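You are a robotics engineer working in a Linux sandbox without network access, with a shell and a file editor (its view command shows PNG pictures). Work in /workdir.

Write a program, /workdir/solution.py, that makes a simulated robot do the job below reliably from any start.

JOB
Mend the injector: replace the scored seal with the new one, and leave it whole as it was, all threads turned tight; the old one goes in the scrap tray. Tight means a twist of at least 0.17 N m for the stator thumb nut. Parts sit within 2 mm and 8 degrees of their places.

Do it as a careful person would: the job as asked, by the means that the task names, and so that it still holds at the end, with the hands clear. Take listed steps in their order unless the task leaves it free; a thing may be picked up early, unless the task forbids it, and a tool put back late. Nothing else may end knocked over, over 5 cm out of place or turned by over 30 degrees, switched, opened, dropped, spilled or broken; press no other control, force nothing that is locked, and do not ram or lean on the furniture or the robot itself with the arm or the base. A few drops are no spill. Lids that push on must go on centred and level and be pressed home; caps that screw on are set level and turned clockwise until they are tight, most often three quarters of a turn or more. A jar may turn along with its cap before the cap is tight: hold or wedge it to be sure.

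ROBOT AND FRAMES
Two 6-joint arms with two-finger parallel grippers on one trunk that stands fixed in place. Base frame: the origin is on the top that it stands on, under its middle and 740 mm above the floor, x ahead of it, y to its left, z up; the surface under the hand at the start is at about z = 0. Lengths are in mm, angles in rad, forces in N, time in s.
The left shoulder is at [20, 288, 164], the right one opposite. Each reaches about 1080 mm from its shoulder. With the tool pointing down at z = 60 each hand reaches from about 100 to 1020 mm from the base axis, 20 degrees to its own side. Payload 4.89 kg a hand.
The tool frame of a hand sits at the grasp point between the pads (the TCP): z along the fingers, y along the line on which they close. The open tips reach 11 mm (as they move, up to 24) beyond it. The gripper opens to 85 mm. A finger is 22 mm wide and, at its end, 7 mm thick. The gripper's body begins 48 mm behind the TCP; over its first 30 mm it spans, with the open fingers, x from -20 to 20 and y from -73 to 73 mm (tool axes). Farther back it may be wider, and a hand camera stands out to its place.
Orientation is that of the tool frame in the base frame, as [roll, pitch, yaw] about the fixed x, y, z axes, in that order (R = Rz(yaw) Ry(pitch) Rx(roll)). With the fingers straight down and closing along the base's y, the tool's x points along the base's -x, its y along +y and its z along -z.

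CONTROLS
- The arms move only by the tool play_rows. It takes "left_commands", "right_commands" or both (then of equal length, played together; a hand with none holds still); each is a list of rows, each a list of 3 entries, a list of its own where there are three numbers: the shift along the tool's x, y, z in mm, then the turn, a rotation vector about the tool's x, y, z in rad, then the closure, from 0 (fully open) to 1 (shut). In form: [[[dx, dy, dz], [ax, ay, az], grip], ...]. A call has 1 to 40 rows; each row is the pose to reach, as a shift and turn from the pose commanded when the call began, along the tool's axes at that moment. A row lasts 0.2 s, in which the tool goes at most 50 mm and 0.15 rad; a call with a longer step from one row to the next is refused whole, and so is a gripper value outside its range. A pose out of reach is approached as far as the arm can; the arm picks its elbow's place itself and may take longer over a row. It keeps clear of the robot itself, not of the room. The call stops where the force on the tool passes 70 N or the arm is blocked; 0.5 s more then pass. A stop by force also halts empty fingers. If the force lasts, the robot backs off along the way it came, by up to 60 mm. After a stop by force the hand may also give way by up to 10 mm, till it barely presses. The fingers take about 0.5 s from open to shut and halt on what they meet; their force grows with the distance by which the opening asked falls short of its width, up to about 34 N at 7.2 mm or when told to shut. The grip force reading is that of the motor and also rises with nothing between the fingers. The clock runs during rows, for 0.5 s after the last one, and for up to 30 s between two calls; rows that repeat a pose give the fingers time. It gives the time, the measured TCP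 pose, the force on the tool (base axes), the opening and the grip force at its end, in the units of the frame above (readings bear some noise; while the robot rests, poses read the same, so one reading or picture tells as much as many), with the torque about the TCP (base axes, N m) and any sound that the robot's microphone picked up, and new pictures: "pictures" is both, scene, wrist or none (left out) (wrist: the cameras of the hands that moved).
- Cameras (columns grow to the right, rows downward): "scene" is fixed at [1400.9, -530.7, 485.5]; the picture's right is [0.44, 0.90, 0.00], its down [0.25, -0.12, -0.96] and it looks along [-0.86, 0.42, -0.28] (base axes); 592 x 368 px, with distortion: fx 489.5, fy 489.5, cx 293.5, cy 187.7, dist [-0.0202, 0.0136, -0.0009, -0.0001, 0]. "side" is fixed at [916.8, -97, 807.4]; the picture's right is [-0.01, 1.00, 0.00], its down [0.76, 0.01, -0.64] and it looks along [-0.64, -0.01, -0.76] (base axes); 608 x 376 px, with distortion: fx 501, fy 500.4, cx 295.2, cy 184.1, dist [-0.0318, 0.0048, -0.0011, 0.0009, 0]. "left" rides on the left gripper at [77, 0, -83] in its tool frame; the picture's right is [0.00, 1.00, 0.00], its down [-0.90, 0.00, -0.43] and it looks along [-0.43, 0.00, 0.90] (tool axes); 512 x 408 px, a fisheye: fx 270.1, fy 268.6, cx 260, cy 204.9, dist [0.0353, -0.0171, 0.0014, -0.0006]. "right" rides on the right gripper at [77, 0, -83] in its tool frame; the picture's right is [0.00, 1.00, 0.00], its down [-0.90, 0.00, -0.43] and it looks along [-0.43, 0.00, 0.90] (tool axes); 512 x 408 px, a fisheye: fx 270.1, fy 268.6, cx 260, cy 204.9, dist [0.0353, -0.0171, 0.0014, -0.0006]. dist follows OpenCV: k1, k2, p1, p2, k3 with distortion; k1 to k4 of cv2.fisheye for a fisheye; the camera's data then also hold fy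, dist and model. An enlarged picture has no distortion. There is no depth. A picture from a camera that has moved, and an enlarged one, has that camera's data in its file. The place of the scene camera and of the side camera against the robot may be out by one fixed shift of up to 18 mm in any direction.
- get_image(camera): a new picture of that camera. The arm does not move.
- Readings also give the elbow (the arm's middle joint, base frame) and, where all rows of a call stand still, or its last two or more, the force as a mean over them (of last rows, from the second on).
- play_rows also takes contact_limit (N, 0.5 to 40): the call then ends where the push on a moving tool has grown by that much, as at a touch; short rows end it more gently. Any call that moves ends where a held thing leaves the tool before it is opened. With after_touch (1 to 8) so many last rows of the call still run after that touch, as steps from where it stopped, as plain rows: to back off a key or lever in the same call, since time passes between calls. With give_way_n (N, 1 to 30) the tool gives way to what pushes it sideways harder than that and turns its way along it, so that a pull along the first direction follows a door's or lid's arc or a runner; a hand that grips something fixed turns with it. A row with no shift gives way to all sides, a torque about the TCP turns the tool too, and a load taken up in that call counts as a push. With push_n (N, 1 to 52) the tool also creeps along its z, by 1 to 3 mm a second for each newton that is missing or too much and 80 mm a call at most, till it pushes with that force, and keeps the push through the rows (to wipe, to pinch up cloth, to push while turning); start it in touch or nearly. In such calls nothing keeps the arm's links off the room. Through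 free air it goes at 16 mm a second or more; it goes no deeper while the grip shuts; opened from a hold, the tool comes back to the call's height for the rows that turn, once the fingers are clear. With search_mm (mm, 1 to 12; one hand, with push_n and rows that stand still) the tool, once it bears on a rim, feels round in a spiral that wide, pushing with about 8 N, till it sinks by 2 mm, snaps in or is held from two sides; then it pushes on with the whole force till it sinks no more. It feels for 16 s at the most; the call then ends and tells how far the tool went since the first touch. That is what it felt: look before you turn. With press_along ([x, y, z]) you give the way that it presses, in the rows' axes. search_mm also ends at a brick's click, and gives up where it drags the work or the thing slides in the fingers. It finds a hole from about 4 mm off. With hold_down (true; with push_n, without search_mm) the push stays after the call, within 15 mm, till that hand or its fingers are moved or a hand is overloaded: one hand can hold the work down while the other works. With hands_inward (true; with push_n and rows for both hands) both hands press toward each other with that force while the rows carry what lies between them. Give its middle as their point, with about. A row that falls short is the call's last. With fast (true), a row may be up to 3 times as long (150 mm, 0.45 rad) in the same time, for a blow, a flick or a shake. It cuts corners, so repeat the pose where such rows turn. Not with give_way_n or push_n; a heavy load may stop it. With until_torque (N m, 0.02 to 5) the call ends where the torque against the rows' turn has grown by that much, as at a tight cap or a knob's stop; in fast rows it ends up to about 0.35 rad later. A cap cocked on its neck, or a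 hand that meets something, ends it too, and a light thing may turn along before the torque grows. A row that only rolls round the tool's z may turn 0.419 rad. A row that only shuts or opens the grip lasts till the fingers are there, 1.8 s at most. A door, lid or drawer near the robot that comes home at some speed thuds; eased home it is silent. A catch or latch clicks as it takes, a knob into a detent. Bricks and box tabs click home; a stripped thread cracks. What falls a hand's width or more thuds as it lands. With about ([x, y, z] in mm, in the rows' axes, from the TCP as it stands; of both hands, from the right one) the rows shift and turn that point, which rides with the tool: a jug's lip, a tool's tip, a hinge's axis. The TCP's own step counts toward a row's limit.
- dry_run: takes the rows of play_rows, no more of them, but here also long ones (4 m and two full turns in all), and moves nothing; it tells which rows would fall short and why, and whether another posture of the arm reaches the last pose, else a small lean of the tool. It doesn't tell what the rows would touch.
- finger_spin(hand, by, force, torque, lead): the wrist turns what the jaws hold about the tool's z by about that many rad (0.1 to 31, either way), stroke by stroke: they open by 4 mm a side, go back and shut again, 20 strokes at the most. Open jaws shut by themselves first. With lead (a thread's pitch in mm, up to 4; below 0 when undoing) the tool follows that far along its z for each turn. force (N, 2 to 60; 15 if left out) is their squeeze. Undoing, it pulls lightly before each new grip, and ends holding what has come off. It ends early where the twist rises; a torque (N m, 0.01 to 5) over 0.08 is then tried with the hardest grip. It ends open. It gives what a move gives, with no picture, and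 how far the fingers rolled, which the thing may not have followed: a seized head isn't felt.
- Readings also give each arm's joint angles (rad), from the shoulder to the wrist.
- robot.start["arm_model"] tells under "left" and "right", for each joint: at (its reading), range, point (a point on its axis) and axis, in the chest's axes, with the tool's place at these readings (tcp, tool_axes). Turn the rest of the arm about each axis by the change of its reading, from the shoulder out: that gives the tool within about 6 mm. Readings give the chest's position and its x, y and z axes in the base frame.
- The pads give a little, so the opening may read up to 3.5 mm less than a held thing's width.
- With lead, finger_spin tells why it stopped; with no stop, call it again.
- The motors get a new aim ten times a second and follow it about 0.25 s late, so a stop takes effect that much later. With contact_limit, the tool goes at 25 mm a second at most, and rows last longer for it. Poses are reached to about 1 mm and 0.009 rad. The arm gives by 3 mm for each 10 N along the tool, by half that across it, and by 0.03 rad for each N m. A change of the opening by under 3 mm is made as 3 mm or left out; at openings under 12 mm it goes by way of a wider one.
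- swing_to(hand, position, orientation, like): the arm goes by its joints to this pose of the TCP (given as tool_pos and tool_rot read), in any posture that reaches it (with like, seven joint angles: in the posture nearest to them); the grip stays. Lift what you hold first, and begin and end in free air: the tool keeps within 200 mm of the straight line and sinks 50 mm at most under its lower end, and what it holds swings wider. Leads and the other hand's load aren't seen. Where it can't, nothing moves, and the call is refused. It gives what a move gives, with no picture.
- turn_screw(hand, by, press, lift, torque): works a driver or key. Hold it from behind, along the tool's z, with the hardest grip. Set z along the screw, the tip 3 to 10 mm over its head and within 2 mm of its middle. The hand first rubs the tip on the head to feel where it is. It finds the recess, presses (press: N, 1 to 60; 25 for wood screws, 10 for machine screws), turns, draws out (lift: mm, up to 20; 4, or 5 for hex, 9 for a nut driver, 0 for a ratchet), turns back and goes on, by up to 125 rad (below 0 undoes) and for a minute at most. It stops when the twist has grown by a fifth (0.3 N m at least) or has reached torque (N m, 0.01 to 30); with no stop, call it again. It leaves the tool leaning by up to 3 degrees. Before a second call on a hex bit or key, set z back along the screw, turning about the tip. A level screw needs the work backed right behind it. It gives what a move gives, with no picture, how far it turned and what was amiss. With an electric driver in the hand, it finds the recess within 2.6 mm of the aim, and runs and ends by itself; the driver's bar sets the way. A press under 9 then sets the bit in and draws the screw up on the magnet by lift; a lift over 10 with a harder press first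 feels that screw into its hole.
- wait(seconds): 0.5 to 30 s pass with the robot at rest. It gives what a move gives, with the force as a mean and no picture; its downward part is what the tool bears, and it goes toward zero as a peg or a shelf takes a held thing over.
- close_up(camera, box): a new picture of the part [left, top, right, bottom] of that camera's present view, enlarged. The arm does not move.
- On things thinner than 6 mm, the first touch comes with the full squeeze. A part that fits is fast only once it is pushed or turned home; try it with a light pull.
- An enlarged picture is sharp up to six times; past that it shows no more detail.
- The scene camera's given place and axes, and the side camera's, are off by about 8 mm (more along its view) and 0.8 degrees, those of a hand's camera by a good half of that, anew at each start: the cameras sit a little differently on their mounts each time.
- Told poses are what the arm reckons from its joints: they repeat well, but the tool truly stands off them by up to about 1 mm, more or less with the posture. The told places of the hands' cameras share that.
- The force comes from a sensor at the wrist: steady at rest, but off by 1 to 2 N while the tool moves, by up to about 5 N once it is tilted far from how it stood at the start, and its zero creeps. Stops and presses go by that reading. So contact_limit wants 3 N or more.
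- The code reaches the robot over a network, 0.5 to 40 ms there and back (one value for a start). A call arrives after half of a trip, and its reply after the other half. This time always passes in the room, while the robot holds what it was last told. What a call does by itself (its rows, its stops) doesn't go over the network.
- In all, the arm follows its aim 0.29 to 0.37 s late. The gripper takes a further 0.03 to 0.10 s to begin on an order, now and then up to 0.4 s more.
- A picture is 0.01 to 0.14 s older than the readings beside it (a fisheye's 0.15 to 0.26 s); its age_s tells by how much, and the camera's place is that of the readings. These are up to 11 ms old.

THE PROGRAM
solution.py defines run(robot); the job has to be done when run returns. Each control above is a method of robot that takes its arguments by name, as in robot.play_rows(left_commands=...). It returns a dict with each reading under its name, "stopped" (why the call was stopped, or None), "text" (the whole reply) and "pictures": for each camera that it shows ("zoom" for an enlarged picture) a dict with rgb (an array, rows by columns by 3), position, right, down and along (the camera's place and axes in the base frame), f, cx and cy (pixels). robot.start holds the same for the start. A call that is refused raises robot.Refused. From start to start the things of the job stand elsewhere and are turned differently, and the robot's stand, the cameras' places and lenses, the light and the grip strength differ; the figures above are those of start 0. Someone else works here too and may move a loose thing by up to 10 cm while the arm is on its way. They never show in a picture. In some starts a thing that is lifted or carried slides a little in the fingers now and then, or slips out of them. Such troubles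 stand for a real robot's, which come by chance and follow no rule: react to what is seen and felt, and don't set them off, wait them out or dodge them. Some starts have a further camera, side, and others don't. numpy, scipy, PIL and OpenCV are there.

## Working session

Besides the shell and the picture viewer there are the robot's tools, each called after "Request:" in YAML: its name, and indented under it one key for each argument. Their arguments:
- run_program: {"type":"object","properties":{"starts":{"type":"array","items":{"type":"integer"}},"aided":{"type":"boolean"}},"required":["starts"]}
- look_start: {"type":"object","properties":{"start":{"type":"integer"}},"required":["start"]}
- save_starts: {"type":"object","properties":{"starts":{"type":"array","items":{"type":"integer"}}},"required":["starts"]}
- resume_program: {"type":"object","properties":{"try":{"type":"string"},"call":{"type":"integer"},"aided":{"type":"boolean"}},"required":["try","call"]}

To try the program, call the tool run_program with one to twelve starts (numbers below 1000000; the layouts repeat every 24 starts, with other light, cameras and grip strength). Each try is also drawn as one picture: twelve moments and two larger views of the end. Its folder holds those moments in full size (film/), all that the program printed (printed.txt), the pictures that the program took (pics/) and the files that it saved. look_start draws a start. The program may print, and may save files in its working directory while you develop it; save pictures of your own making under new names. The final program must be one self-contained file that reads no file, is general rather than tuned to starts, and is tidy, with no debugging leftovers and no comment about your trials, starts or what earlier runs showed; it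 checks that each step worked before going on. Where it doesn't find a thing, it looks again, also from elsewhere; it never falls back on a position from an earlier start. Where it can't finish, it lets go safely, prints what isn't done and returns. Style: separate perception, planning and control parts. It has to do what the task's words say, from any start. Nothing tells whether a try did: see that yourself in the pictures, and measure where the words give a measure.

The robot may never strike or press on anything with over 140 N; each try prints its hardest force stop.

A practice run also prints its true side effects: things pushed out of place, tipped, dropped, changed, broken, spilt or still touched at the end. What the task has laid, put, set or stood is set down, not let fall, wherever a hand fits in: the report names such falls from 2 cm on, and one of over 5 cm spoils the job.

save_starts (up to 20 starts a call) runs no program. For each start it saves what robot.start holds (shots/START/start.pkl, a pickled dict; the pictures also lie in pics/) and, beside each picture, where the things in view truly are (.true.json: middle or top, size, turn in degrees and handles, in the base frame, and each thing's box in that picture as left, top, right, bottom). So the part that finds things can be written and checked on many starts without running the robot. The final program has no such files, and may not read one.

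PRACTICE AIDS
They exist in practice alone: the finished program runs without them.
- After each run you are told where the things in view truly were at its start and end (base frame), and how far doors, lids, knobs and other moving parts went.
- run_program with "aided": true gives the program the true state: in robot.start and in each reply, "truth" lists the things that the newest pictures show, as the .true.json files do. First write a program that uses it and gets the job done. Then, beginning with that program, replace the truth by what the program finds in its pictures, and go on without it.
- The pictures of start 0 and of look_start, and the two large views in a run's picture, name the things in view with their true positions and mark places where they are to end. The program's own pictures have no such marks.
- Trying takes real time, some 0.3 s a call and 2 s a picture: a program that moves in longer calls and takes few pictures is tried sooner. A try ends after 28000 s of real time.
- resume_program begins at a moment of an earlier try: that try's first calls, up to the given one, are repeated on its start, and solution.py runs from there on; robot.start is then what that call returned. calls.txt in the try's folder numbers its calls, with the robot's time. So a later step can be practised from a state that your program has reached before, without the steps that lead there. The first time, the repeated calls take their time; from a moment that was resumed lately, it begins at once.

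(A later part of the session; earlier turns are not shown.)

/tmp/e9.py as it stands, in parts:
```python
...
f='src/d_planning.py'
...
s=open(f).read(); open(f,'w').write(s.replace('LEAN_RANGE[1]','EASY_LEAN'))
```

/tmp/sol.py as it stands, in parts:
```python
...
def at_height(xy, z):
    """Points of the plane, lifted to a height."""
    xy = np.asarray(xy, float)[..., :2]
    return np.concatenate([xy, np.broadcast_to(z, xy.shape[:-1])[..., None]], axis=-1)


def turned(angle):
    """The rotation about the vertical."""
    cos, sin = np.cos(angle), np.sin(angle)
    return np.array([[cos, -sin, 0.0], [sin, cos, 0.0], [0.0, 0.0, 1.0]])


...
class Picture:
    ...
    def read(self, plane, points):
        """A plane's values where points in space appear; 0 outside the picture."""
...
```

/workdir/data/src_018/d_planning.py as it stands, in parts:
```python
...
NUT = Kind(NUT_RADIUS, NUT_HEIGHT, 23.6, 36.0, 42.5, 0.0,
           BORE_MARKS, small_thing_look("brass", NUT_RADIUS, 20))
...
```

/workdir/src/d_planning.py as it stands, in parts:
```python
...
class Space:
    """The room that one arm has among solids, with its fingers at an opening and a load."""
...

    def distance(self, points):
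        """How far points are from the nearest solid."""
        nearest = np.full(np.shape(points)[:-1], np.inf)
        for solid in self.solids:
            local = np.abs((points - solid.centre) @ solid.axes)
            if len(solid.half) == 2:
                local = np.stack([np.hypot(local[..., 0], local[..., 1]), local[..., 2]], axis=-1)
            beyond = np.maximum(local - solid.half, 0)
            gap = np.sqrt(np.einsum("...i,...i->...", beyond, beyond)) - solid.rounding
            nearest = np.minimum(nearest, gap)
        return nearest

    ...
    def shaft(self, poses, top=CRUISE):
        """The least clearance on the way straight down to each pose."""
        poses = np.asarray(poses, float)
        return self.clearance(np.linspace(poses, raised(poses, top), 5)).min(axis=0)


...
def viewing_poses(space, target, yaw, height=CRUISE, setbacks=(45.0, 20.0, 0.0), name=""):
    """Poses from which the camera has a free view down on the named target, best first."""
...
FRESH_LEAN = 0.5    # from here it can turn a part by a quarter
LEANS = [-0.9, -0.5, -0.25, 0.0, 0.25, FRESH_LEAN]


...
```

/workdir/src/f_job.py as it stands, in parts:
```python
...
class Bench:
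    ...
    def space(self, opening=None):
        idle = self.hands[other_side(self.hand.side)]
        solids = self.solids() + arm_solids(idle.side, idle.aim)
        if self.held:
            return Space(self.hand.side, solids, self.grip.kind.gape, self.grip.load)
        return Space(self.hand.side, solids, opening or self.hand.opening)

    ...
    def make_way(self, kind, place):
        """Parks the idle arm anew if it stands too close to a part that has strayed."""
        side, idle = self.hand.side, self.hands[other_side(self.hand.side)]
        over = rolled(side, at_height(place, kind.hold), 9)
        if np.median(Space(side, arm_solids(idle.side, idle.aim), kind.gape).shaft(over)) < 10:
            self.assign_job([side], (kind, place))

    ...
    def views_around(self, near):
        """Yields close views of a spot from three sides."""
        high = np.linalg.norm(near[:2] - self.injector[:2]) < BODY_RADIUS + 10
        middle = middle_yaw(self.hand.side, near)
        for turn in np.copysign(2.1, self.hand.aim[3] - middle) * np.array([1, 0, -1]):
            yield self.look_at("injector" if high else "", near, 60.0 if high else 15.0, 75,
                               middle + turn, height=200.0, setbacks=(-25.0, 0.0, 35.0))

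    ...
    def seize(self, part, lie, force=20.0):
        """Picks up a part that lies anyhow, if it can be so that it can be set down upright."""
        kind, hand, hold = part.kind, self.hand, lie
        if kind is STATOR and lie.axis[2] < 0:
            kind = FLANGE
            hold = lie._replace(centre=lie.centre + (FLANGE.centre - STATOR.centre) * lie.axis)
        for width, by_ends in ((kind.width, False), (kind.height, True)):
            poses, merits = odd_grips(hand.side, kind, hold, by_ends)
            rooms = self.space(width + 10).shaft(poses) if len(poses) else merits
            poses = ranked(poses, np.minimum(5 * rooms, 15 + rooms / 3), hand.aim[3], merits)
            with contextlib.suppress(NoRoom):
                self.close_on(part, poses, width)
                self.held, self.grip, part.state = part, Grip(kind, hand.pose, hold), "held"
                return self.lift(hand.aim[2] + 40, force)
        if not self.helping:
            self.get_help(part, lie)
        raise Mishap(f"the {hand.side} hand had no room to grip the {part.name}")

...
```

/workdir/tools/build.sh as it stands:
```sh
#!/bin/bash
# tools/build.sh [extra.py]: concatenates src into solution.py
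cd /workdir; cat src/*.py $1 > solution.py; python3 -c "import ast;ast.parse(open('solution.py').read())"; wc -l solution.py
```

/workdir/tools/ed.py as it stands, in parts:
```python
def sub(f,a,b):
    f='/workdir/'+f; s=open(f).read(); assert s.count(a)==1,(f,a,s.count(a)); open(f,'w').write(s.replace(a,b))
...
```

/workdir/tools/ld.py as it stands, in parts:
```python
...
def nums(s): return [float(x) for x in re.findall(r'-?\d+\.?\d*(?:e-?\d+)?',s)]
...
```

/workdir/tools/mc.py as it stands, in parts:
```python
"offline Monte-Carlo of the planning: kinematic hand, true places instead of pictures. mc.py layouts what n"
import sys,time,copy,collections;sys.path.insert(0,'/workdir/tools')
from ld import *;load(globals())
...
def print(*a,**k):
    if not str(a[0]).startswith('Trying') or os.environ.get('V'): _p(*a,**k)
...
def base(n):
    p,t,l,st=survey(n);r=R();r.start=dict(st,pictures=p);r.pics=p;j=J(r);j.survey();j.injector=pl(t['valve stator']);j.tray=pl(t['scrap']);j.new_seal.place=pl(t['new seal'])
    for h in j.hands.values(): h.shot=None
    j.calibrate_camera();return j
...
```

```bash
cd /workdir && python3 - <<'E'
import sys;sys.path.insert(0,'/workdir/tools')
from ed import sub,cut
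sub('src/d_planning.py','''    def distance(self, points):''','''    def trimmed(self, name, margin):
        """The same room, with a smaller margin round the named solids."""
        solids = [s._replace(rounding=margin) if s.name == name else s for s in self.solids]
        return Space(self.side, solids, self.opening, self.load)

    def distance(self, points):''')
sub('src/f_job.py','''            rooms = self.space(width + 10).shaft(poses) if len(poses) else merits
''','''            space = self.space(width + 10).trimmed("leaflet", 6.0)
            rooms = space.shaft(poses) if len(poses) else merits
''')
E
cat > /tmp/hc3.txt <<'E'
24 left roll [122. 304.  12.] [0.8 0.6 0. ]
29 left roll [ 708. -236.   12.] [-0.3  0.9  0. ]
35 right roll [467. 417.  12.] [1.  0.2 0. ]
37 right roll [ 51. 278.  12.] [0.1 1.  0. ]
43 right roll [170. 508.  12.] [1.  0.1 0. ]
43 right roll [508. -32.  12.] [-0.5 -0.8  0. ]
38 left sroll [ 143. -380.    4.] [0. 0. 1.]
E
cat > /tmp/t.py <<'E'
import sys;sys.path.insert(0,'/workdir/tools')
exec(open('/workdir/tools/mc.py').read().split("if __name__")[0])
import traceback
for l in open('/tmp/hc3.txt'):
    n=int(l.split()[0]);what=l.split()[2];c,ax=[np.array(nums(x)) for x in re.findall(r'\[([-\d. ]+)\]',l)[:2]]
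    j=base(n);side=j.hand.side;g=np.r_[c[:2],0];t=time.process_time()
    try: j.make_way(NUT,g);list(j.views_around(g));r='ok'
    except NoRoom as e: r='<'.join(f.name for f in traceback.extract_tb(e.__traceback__)[::-1][:3])
    print(n,side,c,'inj',j.injector[:2],'local',((c-at_height(j.leaflet,0))@turned(j.leaflet[2])).round(),r,[len(viewing_poses(j.space(),at_height(g,15),0,h,sb)) for h,sb in((200,(-25,0,35)),(200,(-70,90)),(280,(-40,0,60)),(360,(-40,0,60)))],round(time.process_time()-t))
E
OMP_NUM_THREADS=1 python3 /tmp/t.py &  OMP_NUM_THREADS=1 timeout 500 python3 tools/mch.py /tmp/hc2.txt 0 1 > /tmp/h0.txt; wait; cat /tmp/h0.txt
```

```text
24 left [122. 304.  12.] inj [ 317. -105.] local [ 523. -284.   12.] travel<look_at<views_around [0, 16, 6, 6] 1
29 left [ 708. -236.   12.] inj [339. -60.] local [-325. -456.   12.] travel<look_at<views_around [0, 9, 0, 0] 1
35 right [467. 417.  12.] inj [174. 180.] local [-277. -101.   12.] travel<look_at<views_around [0, 3, 0, 0] 1
37 right [ 51. 278.  12.] inj [156.  50.] local [244. -88.  12.] ok [57, 17, 2, 0] 1
43 right [170. 508.  12.] inj [164. 184.] local [ -73. -499.   12.] travel<look_at<views_around [0, 1, 0, 0] 1
43 right [508. -32.  12.] inj [164. 184.] local [ 34. 129.  12.] travel<look_at<views_around [40, 21, 56, 63] 14
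38 left [ 143. -380.    4.] inj [ 265. -145.] local [ 162. -385.    4.] ok [20, 19, 14, 0] 2
26 left roll [64. 20. 12.] [('tray floor', 44), ('tray', 41), ('mast', 13)] [] the right hand had no room to grip the f 20s
26 left sroll [ 299. -333.    4.] [('leaflet', 4)] ['w-1', 'w0', 'w1'] ok 8s
30 left sroll [70. 15.  4.] [('mast', 18), ('injector', 33)] [] the right hand had no room to grip the n 13s
44 right sroll [ 515. -128.    4.] [('leaflet', 4)] ['w0', 'w1'] ok 4s
27 left sroll [405. -22.   4.] [('leaflet', 4)] ['w-1', 'w0', 'w1'] ok 7s
33 left roll [246. -46.  12.] [('first nut', 59), ('leaflet', -1)] ['w0', 'w0', 'w1'] ok 8s
33 left sroll [ 68. -21.   4.] [('stator', 44), ('mast', 17)] [] the right hand had no room to grip the n 14s
35 right roll [272.   0.  12.] [('first nut', 54), ('leaflet', 4)] ['w0', 'w1'] ok 6s
37 right sroll [ 14. 162.   4.] [('leaflet', 4)] ['w0', 'w1'] ok 5s
47 right roll [ 352. -198.   12.] [('third nut', 40), ('leaflet', 4)] ['w0', 'w1'] ok 5s
47 right roll [ 378. -247.   12.] [('leaflet', 4)] ['w0', 'w1'] ok 6s
```

```bash
cd /workdir && python3 - <<'E'
import sys;sys.path.insert(0,'/workdir/tools')
from ed import sub,cut
sub('src/f_job.py','setbacks=(-25.0, 0.0, 35.0))','setbacks=(-25, 0, 35, -55, 80))')
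sub('src/d_planning.py','''LEANS = [-0.9, -0.5, -0.25, 0.0, 0.25, FRESH_LEAN]
''','''LEANS = [-0.9, -0.5, -0.25, 0.0, 0.25, FRESH_LEAN]      # to try on a small part that lies anyhow
''')
E
python3 tools/mkprobe.py; (nice tools/mc2 seal,drop,nut,flip,stator 3 >/dev/null 2>&1 &)
```

```text
2186 solution.py
```

Request:
resume_program:
  try: "042_start128"
  call: 521
  aided: true

```text
start 128: the program ran to its end; ended at 1188 s after 235 calls; force stops 0; side effects: none; picture: runs/051_start128/film.png
truly, at the start (base frame, mm): new seal middle [187.0, -298.0, 4.0], turned -11.0 degrees; valve stator middle [268.0, -105.0, 81.0], turned -80.0 degrees; stator thumb nut middle [298.0, -100.0, 99.0], turned -80.0 degrees; stator thumb nut middle [249.0, -82.0, 99.0], turned -80.0 degrees; stator thumb nut middle [258.0, -133.0, 99.0], turned -80.0 degrees; scrap top [222.0, 110.0, 4.0], turned -80.0 degrees; leaflet middle [576.0, -173.0, 133.0], turned -89.0 degrees; lint free wipes box middle [727.0, -484.0, 35.0], turned -73.0 degrees; chemical jar middle [638.0, -798.0, 43.0], turned 17.0 degrees; amber bottle middle [765.0, -767.0, 88.0], turned 1.0 degrees; injector body middle [268.0, -105.0, 49.0], turned -80.0 degrees
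truly, at the end (base frame, mm): valve stator middle [268.0, -105.0, 81.0], turned -81.0 degrees; stator thumb nut middle [298.0, -100.0, 99.0], turned 74.0 degrees; stator thumb nut middle [249.0, -82.0, 99.0], turned 77.0 degrees; stator thumb nut middle [131.0, -361.0, 12.0], turned -173.0 degrees; scored seal middle [221.0, 106.0, 8.0], turned -125.0 degrees; leaflet middle [576.0, -173.0, 133.0], turned -89.0 degrees; injector body middle [268.0, -105.0, 49.0], turned -80.0 degrees
[4] state [('first nut', 'fitted', None), ('second nut', 'fitted', None), ('third nut', 'lost', array([ 131., -361.,    0.])), ('stator', 'fitted', None), ('old seal', 'loose', array([222., 110.,   0.])), ('new seal', 'fitted', None)]
[33] Trying again: the right hand had no room to grip the third nut.
[63] Trying again: the right hand had no room to grip the third nut.
[89] Trying again: the right hand had no room to grip the third nut.
[119] Trying again: the right hand had no room to grip the third nut.
[145] Trying again: the right hand had no room to grip the third nut.
[171] Trying again: the right hand had no room to grip the third nut.
[201] Trying again: the right hand had no room to grip the third nut.
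[231] Giving up the right hand had no room to grip the third nut
[235] real 262 cpu 67
```

```bash
cd /workdir && cp data/sol_041.py solution.py; grep -E "DRY|fit_shape" runs/051_start128/log.txt | sed 's/can_reach<travel<close_on<seize<retrieve<recover left hand would fall short//' | cut -c1-130 | head -24
```

```text
   fit_shape blob [ 131. -367.    4.] -> [ 132.25 -369.69    9.32] [ 0.09 -0.99 -0.13] 0.9261696527259674
#21 DRY : row 4, 5, 6 (row 4: the arm would meet the other arm; short by 45.0 mm and 0.0 rad; another posture of the arm reaches t
#22 DRY : row 6, 7, 8 (row 6: the arm would meet the other arm; short by 45.0 mm and 0.0 rad; another posture of the arm reaches t
#23 DRY : row 7, 8, 9 (row 7: the arm would meet the other arm; short by 45.0 mm and 0.0 rad; another posture of the arm reaches t
#24 DRY : row 9, 10, 11 (row 9: the arm would meet the other arm; short by 45.0 mm and 0.0 rad; another posture of the arm reaches
#25 DRY : row 10, 11, 12 (row 10: the arm would meet the other arm; short by 51.0 mm and 0.0 rad; no clear posture reaches the las
#26 DRY : row 12, 13, 14 (row 12: the arm would meet the other arm; short by 45.0 mm and 0.0 rad; no clear posture reaches the las
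#27 DRY : row 13, 14, 15 (row 13: the arm would meet the other arm; short by 51.0 mm and 0.0 rad; no clear posture reaches the las
#28 DRY : row 15, 16, 17 (row 15: the arm would meet the other arm; short by 51.0 mm and 0.0 rad; no clear posture reaches the las
#29 DRY : row 10, 11, 12, 13 (row 10: the arm would meet the other arm; short by 1.0 mm and 0.052 rad; no clear posture reaches th
#30 DRY : row 13, 14, 15 (row 13: the arm would meet the other arm; short by 49.0 mm and 0.0 rad; no clear posture reaches the las
#31 DRY : row 13, 14, 15, 16 (row 13: the arm would meet the other arm; short by 9.0 mm and 0.0 rad; no clear posture reaches the 
#32 DRY : row 15, 16, 17, 18 (row 15: the arm would meet the other arm; short by 9.0 mm and 0.0 rad; no clear posture reaches the 
   fit_shape blob [ 132.25 -366.69    4.  ] -> [ 132.25 -370.      9.25] [ 0.13 -0.99  0.  ] 0.9044671932663806
#51 DRY : row 3, 4, 5 (row 3: the arm would meet the other arm; short by 50.0 mm and 0.0 rad; no clear posture reaches the last po
#52 DRY : row 4, 5, 6 (row 4: the arm would meet the other arm; short by 50.0 mm and 0.0 rad; no clear posture reaches the last po
#53 DRY : row 6, 7, 8 (row 6: the arm would meet the other arm; short by 50.0 mm and 0.0 rad; no clear posture reaches the last po
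#54 DRY : row 7, 8, 9 (row 7: the arm would meet the other arm; short by 50.0 mm and 0.0 rad; no clear posture reaches the last po
#55 DRY : row 15, 16, 17 (row 15: the arm would meet the other arm; short by 45.0 mm and 0.0 rad; another posture of the arm reach
#56 DRY : row 18, 19, 20 (row 18: the arm would meet the other arm; short by 45.0 mm and 0.0 rad; another posture of the arm reach
#57 DRY : row 15, 16, 17 (row 15: the arm would meet the other arm; short by 45.0 mm and 0.0 rad; another posture of the arm reach
#58 DRY : row 18, 19, 20 (row 18: the arm would meet the other arm; short by 45.0 mm and 0.0 rad; another posture of the arm reach
#59 DRY : row 2, 3, 4, 5 (row 2: the arm would meet the other arm; short by 3.0 mm and 0.07 rad; no clear posture reaches the last
#60 DRY : row 3, 4, 5, 6 (row 3: the arm would meet the other arm; short by 4.0 mm and 0.0 rad; no clear posture reaches the last 
```

```bash
cd /workdir; tools/build.sh && python3 tools/lint.py; cp solution.py data/sol_052.py; rm -rf data/src_052; cp -r src data/src_052; md5sum solution.py; cat /tmp/mc_a.txt /tmp/mc_b.txt
```

```text
2117 solution.py
unused globals []
unused members []
unknown members {'STEP'}
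1deb5f598c45a5a4eb471cef29ccea80  solution.py
```

Request:
run_program:
  starts: [138,139,140,141,142,143,144,145,146,147,148,149]

```text
start 138: the program ran to its end; ended at 850 s after 405 calls; force stops 0; side effects: none; picture: runs/052_start138/film.png
truly, at the start (base frame, mm): new seal middle [210.0, 168.0, 4.0], turned 124.0 degrees; valve stator middle [156.0, 20.0, 81.0], turned 80.0 degrees; stator thumb nut middle [126.0, 25.0, 99.0], turned 80.0 degrees; stator thumb nut middle [166.0, -8.0, 99.0], turned 80.0 degrees; stator thumb nut middle [175.0, 43.0, 99.0], turned 80.0 degrees; scrap top [129.0, -198.0, 4.0], turned 80.0 degrees
truly, at the end (base frame, mm): new seal middle [156.0, 20.0, 71.0], turned 80.0 degrees; valve stator middle [156.0, 21.0, 81.0], turned 80.0 degrees; stator thumb nut middle [126.0, 25.0, 99.0], turned -119.0 degrees; stator thumb nut middle [166.0, -8.0, 99.0], turned -119.0 degrees; stator thumb nut middle [175.0, 44.0, 99.0], turned -120.0 degrees; scored seal middle [126.0, -202.0, 8.0], turned 8.0 degrees; scrap top [129.0, -198.0, 4.0], turned 80.0 degrees; injector body middle [156.0, 20.0, 49.0], turned 80.0 degrees; scrap tray middle [129.0, -198.0, 13.0], turned 80.0 degrees; leaflet middle [-173.0, 44.0, 133.0], turned 85.0 degrees
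Trying again: the left hand didn't get there: stopped in row 5 (left hand): the held thing left the tool; the commanded pose is now the measured one.
The injector is mended, and the old seal is in the scrap tray.

start 139: the program ran to its end; ended at 837 s after 365 calls; force stops 0; side effects: none; picture: runs/052_start139/film.png
truly, at the start (base frame, mm): new seal middle [8.0, 194.0, 4.0], turned 31.0 degrees; valve stator middle [164.0, 184.0, 81.0], turned -123.0 degrees; stator thumb nut middle [189.0, 168.0, 99.0], turned -123.0 degrees; stator thumb nut middle [165.0, 214.0, 99.0], turned -123.0 degrees; stator thumb nut middle [137.0, 170.0, 99.0], turned -123.0 degrees; scrap top [275.0, 374.0, 4.0], turned -123.0 degrees; leaflet middle [445.0, 89.0, 133.0], turned -137.0 degrees; injector body middle [164.0, 184.0, 49.0], turned -123.0 degrees; scrap tray middle [275.0, 374.0, 13.0], turned -123.0 degrees
truly, at the end (base frame, mm): new seal middle [164.0, 184.0, 71.0], turned -3.0 degrees; valve stator middle [163.0, 184.0, 81.0], turned -123.0 degrees; stator thumb nut middle [189.0, 168.0, 99.0], turned 34.0 degrees; stator thumb nut middle [165.0, 214.0, 99.0], turned -20.0 degrees; stator thumb nut middle [137.0, 170.0, 99.0], turned 40.0 degrees; scored seal middle [281.0, 376.0, 8.0], turned -164.0 degrees; scrap top [275.0, 374.0, 4.0], turned -123.0 degrees; injector body middle [164.0, 184.0, 49.0], turned -123.0 degrees; leaflet middle [445.0, 89.0, 133.0], turned -137.0 degrees; scrap tray middle [275.0, 374.0, 13.0], turned -123.0 degrees
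The injector is mended, and the old seal is in the scrap tray.

start 140: the program ran to its end; ended at 814 s after 368 calls; force stops 0; side effects: none; picture: runs/052_start140/film.png
truly, at the start (base frame, mm): new seal middle [397.0, -155.0, 4.0], turned -135.0 degrees; valve stator middle [279.0, -123.0, 81.0], turned -84.0 degrees; stator thumb nut middle [309.0, -119.0, 99.0], turned -84.0 degrees; stator thumb nut middle [261.0, -98.0, 99.0], turned -84.0 degrees; stator thumb nut middle [267.0, -150.0, 99.0], turned -84.0 degrees; scrap top [246.0, 95.0, 4.0], turned -84.0 degrees; leaflet middle [617.0, 7.0, 133.0], turned -88.0 degrees; lint free wipes box middle [714.0, -529.0, 35.0], turned -77.0 degrees; injector body middle [279.0, -123.0, 49.0], turned -84.0 degrees
truly, at the end (base frame, mm): new seal middle [279.0, -123.0, 71.0], turned -84.0 degrees; valve stator middle [279.0, -123.0, 81.0], turned -85.0 degrees; stator thumb nut middle [309.0, -120.0, 99.0], turned 74.0 degrees; stator thumb nut middle [261.0, -98.0, 99.0], turned 47.0 degrees; stator thumb nut middle [266.0, -150.0, 99.0], turned 66.0 degrees; scored seal middle [245.0, 97.0, 8.0], turned -98.0 degrees; scrap top [246.0, 95.0, 4.0], turned -84.0 degrees; injector body middle [279.0, -123.0, 49.0], turned -84.0 degrees; scrap tray middle [246.0, 95.0, 13.0], turned -84.0 degrees; leaflet middle [617.0, 7.0, 133.0], turned -88.0 degrees
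The injector is mended, and the old seal is in the scrap tray.

start 141: the program ran to its end; ended at 824 s after 367 calls; force stops 0; side effects: none; picture: runs/052_start141/film.png
truly, at the start (base frame, mm): new seal middle [260.0, -291.0, 4.0], turned 0.0 degrees; valve stator middle [267.0, -130.0, 81.0], turned -85.0 degrees; stator thumb nut middle [296.0, -127.0, 99.0], turned -85.0 degrees; stator thumb nut middle [249.0, -105.0, 99.0], turned -85.0 degrees; stator thumb nut middle [254.0, -157.0, 99.0], turned -85.0 degrees; scrap top [237.0, 88.0, 4.0], turned -85.0 degrees; lint free wipes box middle [696.0, -542.0, 35.0], turned -78.0 degrees; injector body middle [267.0, -130.0, 49.0], turned -85.0 degrees; leaflet middle [547.0, -219.0, 133.0], turned -99.0 degrees; chemical jar middle [583.0, -849.0, 43.0], turned 12.0 degrees; scrap tray middle [237.0, 88.0, 13.0], turned -85.0 degrees; amber bottle middle [712.0, -827.0, 88.0], turned -4.0 degrees
truly, at the end (base frame, mm): new seal middle [266.0, -130.0, 71.0], turned -85.0 degrees; valve stator middle [267.0, -130.0, 81.0], turned -85.0 degrees; stator thumb nut middle [296.0, -127.0, 99.0], turned 76.0 degrees; stator thumb nut middle [249.0, -105.0, 99.0], turned 73.0 degrees; stator thumb nut middle [254.0, -157.0, 99.0], turned 66.0 degrees; scored seal middle [234.0, 85.0, 8.0], turned -125.0 degrees; scrap top [237.0, 88.0, 4.0], turned -85.0 degrees; injector body middle [266.0, -130.0, 49.0], turned -85.0 degrees; leaflet middle [547.0, -219.0, 133.0], turned -99.0 degrees; scrap tray middle [237.0, 88.0, 13.0], turned -85.0 degrees
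The injector is mended, and the old seal is in the scrap tray.

start 142: the program ran to its end; ended at 823 s after 381 calls; force stops 0; side effects: none; picture: runs/052_start142/film.png
truly, at the start (base frame, mm): new seal middle [46.0, 171.0, 4.0], turned -163.0 degrees; valve stator middle [137.0, 17.0, 81.0], turned 103.0 degrees; stator thumb nut middle [107.0, 10.0, 99.0], turned 103.0 degrees; stator thumb nut middle [157.0, -5.0, 99.0], turned 103.0 degrees; stator thumb nut middle [146.0, 45.0, 99.0], turned 103.0 degrees; scrap top [195.0, -196.0, 4.0], turned 103.0 degrees
truly, at the end (base frame, mm): new seal middle [136.0, 17.0, 71.0], turned -138.0 degrees; valve stator middle [136.0, 17.0, 81.0], turned 103.0 degrees; stator thumb nut middle [107.0, 10.0, 99.0], turned -128.0 degrees; stator thumb nut middle [157.0, -5.0, 99.0], turned -115.0 degrees; stator thumb nut middle [146.0, 45.0, 99.0], turned -112.0 degrees; scored seal middle [198.0, -199.0, 8.0], turned -76.0 degrees; scrap top [195.0, -196.0, 4.0], turned 103.0 degrees; injector body middle [137.0, 17.0, 49.0], turned 103.0 degrees; scrap tray middle [195.0, -196.0, 13.0], turned 103.0 degrees; leaflet middle [-204.0, -55.0, 133.0], turned 97.0 degrees
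Trying again: the right hand didn't get there: stopped in row 7 (right hand): the held thing left the tool; the commanded pose is now the measured one.
The injector is mended, and the old seal is in the scrap tray.

start 143: the program ran to its end; ended at 841 s after 381 calls; force stops 0; side effects: none; picture: runs/052_start143/film.png
truly, at the start (base frame, mm): new seal middle [81.0, -124.0, 4.0], turned -112.0 degrees; valve stator middle [221.0, -124.0, 81.0], turned -59.0 degrees; stator thumb nut middle [247.0, -108.0, 99.0], turned -59.0 degrees; stator thumb nut middle [195.0, -109.0, 99.0], turned -59.0 degrees; stator thumb nut middle [222.0, -154.0, 99.0], turned -59.0 degrees; scrap top [98.0, 59.0, 4.0], turned -59.0 degrees; leaflet middle [409.0, -58.0, 133.0], turned -63.0 degrees; injector body middle [221.0, -124.0, 49.0], turned -59.0 degrees; scrap tray middle [98.0, 59.0, 13.0], turned -59.0 degrees
truly, at the end (base frame, mm): new seal middle [221.0, -124.0, 71.0], turned -59.0 degrees; valve stator middle [221.0, -125.0, 81.0], turned -59.0 degrees; stator thumb nut middle [247.0, -109.0, 99.0], turned 76.0 degrees; stator thumb nut middle [195.0, -110.0, 99.0], turned 17.0 degrees; stator thumb nut middle [222.0, -154.0, 99.0], turned -59.0 degrees; scored seal middle [98.0, 55.0, 8.0], turned -54.0 degrees; scrap top [98.0, 59.0, 4.0], turned -59.0 degrees; injector body middle [221.0, -124.0, 49.0], turned -59.0 degrees; leaflet middle [409.0, -58.0, 133.0], turned -63.0 degrees; scrap tray middle [98.0, 59.0, 13.0], turned -59.0 degrees
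The injector is mended, and the old seal is in the scrap tray.

start 144: the program ran to its end; ended at 805 s after 374 calls; force stops 0; side effects: none; picture: runs/052_start144/film.png
truly, at the start (base frame, mm): new seal middle [217.0, 36.0, 4.0], turned 21.0 degrees; valve stator middle [317.0, -105.0, 81.0], turned 142.0 degrees; stator thumb nut middle [299.0, -128.0, 99.0], turned 142.0 degrees; stator thumb nut middle [347.0, -109.0, 99.0], turned 142.0 degrees; stator thumb nut middle [306.0, -77.0, 99.0], turned 142.0 degrees; scrap top [497.0, -231.0, 4.0], turned 142.0 degrees; leaflet middle [242.0, -275.0, 133.0], turned 131.0 degrees; scrap tray middle [497.0, -231.0, 13.0], turned 142.0 degrees; injector body middle [317.0, -105.0, 49.0], turned 142.0 degrees; amber bottle middle [394.0, -658.0, 50.0], turned 133.0 degrees
truly, at the end (base frame, mm): new seal middle [317.0, -105.0, 71.0], turned 22.0 degrees; valve stator middle [317.0, -105.0, 81.0], turned 142.0 degrees; stator thumb nut middle [298.0, -128.0, 99.0], turned -56.0 degrees; stator thumb nut middle [347.0, -109.0, 99.0], turned -61.0 degrees; stator thumb nut middle [306.0, -77.0, 99.0], turned -60.0 degrees; scored seal middle [498.0, -236.0, 8.0], turned 100.0 degrees; scrap top [497.0, -231.0, 4.0], turned 142.0 degrees; injector body middle [317.0, -105.0, 49.0], turned 142.0 degrees; leaflet middle [242.0, -275.0, 133.0], turned 131.0 degrees; scrap tray middle [497.0, -231.0, 13.0], turned 142.0 degrees
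The injector is mended, and the old seal is in the scrap tray.

start 145: the program ran to its end; ended at 860 s after 410 calls; force stops 0; side effects: none; picture: runs/052_start145/film.png
truly, at the start (base frame, mm): new seal middle [46.0, 156.0, 4.0], turned 132.0 degrees; valve stator middle [119.0, 44.0, 81.0], turned 98.0 degrees; stator thumb nut middle [89.0, 40.0, 99.0], turned 98.0 degrees; stator thumb nut middle [138.0, 21.0, 99.0], turned 98.0 degrees; stator thumb nut middle [130.0, 72.0, 99.0], turned 98.0 degrees; scrap top [160.0, -172.0, 4.0], turned 98.0 degrees
truly, at the end (base frame, mm): new seal middle [119.0, 45.0, 71.0], turned 98.0 degrees; valve stator middle [119.0, 45.0, 81.0], turned 98.0 degrees; stator thumb nut middle [89.0, 40.0, 99.0], turned -120.0 degrees; stator thumb nut middle [137.0, 21.0, 99.0], turned -115.0 degrees; stator thumb nut middle [130.0, 72.0, 99.0], turned -110.0 degrees; scored seal middle [162.0, -168.0, 8.0], turned -82.0 degrees; scrap top [160.0, -172.0, 4.0], turned 98.0 degrees; injector body middle [119.0, 45.0, 49.0], turned 98.0 degrees; leaflet middle [-163.0, 31.0, 133.0], turned 98.0 degrees; scrap tray middle [160.0, -172.0, 13.0], turned 98.0 degrees
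Trying again: the right hand didn't get there: stopped in row 5 (right hand): the held thing left the tool; the commanded pose is now the measured one.
The injector is mended, and the old seal is in the scrap tray.

start 146: the program ran to its end; ended at 882 s after 421 calls; force stops 0; side effects: none; picture: runs/052_start146/film.png
truly, at the start (base frame, mm): new seal middle [156.0, -247.0, 4.0], turned 120.0 degrees; valve stator middle [168.0, -128.0, 81.0], turned -89.0 degrees; stator thumb nut middle [198.0, -127.0, 99.0], turned -89.0 degrees; stator thumb nut middle [153.0, -102.0, 99.0], turned -89.0 degrees; stator thumb nut middle [154.0, -154.0, 99.0], turned -89.0 degrees; scrap top [154.0, 92.0, 4.0], turned -89.0 degrees; leaflet middle [397.0, -215.0, 133.0], turned -83.0 degrees; amber bottle middle [549.0, 281.0, 50.0], turned -98.0 degrees; lint free wipes box middle [568.0, -569.0, 35.0], turned -82.0 degrees
truly, at the end (base frame, mm): new seal middle [168.0, -128.0, 71.0], turned 151.0 degrees; valve stator middle [169.0, -127.0, 81.0], turned -88.0 degrees; stator thumb nut middle [198.0, -127.0, 99.0], turned 66.0 degrees; stator thumb nut middle [153.0, -102.0, 99.0], turned 59.0 degrees; stator thumb nut middle [154.0, -154.0, 99.0], turned -166.0 degrees; scored seal middle [150.0, 90.0, 8.0], turned -91.0 degrees; scrap top [153.0, 93.0, 4.0], turned -89.0 degrees; injector body middle [168.0, -127.0, 49.0], turned -89.0 degrees; leaflet middle [397.0, -215.0, 133.0], turned -83.0 degrees; scrap tray middle [153.0, 93.0, 13.0], turned -89.0 degrees
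Trying again: the third nut isn't where it was.
The injector is mended, and the old seal is in the scrap tray.

start 147: the program ran to its end; ended at 806 s after 368 calls; force stops 0; side effects: none; picture: runs/052_start147/film.png
truly, at the start (base frame, mm): new seal middle [275.0, -210.0, 4.0], turned -161.0 degrees; valve stator middle [177.0, -44.0, 81.0], turned -58.0 degrees; stator thumb nut middle [202.0, -28.0, 99.0], turned -58.0 degrees; stator thumb nut middle [150.0, -30.0, 99.0], turned -58.0 degrees; stator thumb nut middle [178.0, -74.0, 99.0], turned -58.0 degrees; scrap top [52.0, 137.0, 4.0], turned -58.0 degrees; leaflet middle [506.0, 39.0, 133.0], turned -43.0 degrees; chemical jar middle [782.0, -545.0, 43.0], turned 39.0 degrees; amber bottle middle [887.0, -468.0, 88.0], turned 23.0 degrees
truly, at the end (base frame, mm): new seal middle [177.0, -44.0, 71.0], turned -178.0 degrees; valve stator middle [177.0, -44.0, 81.0], turned -58.0 degrees; stator thumb nut middle [202.0, -28.0, 99.0], turned 100.0 degrees; stator thumb nut middle [150.0, -30.0, 99.0], turned 95.0 degrees; stator thumb nut middle [178.0, -74.0, 99.0], turned 102.0 degrees; scored seal middle [55.0, 134.0, 8.0], turned -114.0 degrees; scrap top [52.0, 137.0, 4.0], turned -58.0 degrees; injector body middle [177.0, -44.0, 49.0], turned -58.0 degrees; scrap tray middle [52.0, 137.0, 13.0], turned -58.0 degrees; leaflet middle [506.0, 39.0, 133.0], turned -43.0 degrees
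The injector is mended, and the old seal is in the scrap tray.

start 148: the program ran to its end; ended at 851 s after 373 calls; force stops 0; side effects: none; picture: runs/052_start148/film.png
truly, at the start (base frame, mm): new seal middle [178.0, 211.0, 4.0], turned -123.0 degrees; valve stator middle [85.0, 135.0, 81.0], turned 96.0 degrees; stator thumb nut middle [55.0, 132.0, 99.0], turned 96.0 degrees; stator thumb nut middle [103.0, 111.0, 99.0], turned 96.0 degrees; stator thumb nut middle [97.0, 163.0, 99.0], turned 96.0 degrees; scrap top [118.0, -82.0, 4.0], turned 96.0 degrees
truly, at the end (base frame, mm): new seal middle [85.0, 135.0, 71.0], turned -145.0 degrees; valve stator middle [86.0, 136.0, 81.0], turned 96.0 degrees; stator thumb nut middle [55.0, 132.0, 99.0], turned -114.0 degrees; stator thumb nut middle [103.0, 111.0, 99.0], turned -109.0 degrees; stator thumb nut middle [98.0, 163.0, 99.0], turned -107.0 degrees; scored seal middle [122.0, -80.0, 8.0], turned -82.0 degrees; scrap top [118.0, -82.0, 4.0], turned 96.0 degrees; injector body middle [85.0, 135.0, 49.0], turned 96.0 degrees; leaflet middle [-190.0, 222.0, 133.0], turned 94.0 degrees; scrap tray middle [118.0, -82.0, 13.0], turned 96.0 degrees
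The injector is mended, and the old seal is in the scrap tray.

start 149: the program ran to its end; ended at 880 s after 404 calls; force stops 0; side effects: none; picture: runs/052_start149/film.png
truly, at the start (base frame, mm): new seal middle [375.0, 110.0, 4.0], turned -176.0 degrees; valve stator middle [339.0, -60.0, 81.0], turned 123.0 degrees; stator thumb nut middle [314.0, -76.0, 99.0], turned 123.0 degrees; stator thumb nut middle [366.0, -73.0, 99.0], turned 123.0 degrees; stator thumb nut middle [337.0, -30.0, 99.0], turned 123.0 degrees; scrap top [468.0, -238.0, 4.0], turned 123.0 degrees; leaflet middle [151.0, -244.0, 133.0], turned 127.0 degrees; injector body middle [339.0, -60.0, 49.0], turned 123.0 degrees; scrap tray middle [468.0, -238.0, 13.0], turned 123.0 degrees
truly, at the end (base frame, mm): new seal middle [339.0, -60.0, 71.0], turned -117.0 degrees; valve stator middle [339.0, -60.0, 81.0], turned 124.0 degrees; stator thumb nut middle [314.0, -76.0, 99.0], turned -73.0 degrees; stator thumb nut middle [365.0, -73.0, 99.0], turned -77.0 degrees; stator thumb nut middle [337.0, -30.0, 99.0], turned -70.0 degrees; scored seal middle [469.0, -243.0, 8.0], turned 81.0 degrees; scrap top [468.0, -238.0, 4.0], turned 123.0 degrees; injector body middle [339.0, -59.0, 49.0], turned 123.0 degrees; leaflet middle [151.0, -244.0, 133.0], turned 127.0 degrees; scrap tray middle [468.0, -238.0, 13.0], turned 123.0 degrees
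Trying again: the stator isn't between the fingers.
The injector is mended, and the old seal is in the scrap tray.
```

```bash
cd /workdir; cat /tmp/mc_a.txt /tmp/mc_b.txt; md5sum solution.py
```

```text
[(('drop', 'help'), 0), (('drop', 'looks'), 98), (('drop', 'ok'), 36), (('flip', 'help'), 0), (('flip', 'looks'), 108), (('flip', 'ok'), 36), (('nut', 'help'), 0), (('nut', 'looks'), 52), (('nut', 'ok'), 36), (('seal', 'help'), 0), (('seal', 'looks'), 36), (('seal', 'ok'), 36), (('stator', 'help'), 0), (('stator', 'looks'), 36), (('stator', 'ok'), 36)]
1deb5f598c45a5a4eb471cef29ccea80  solution.py
```

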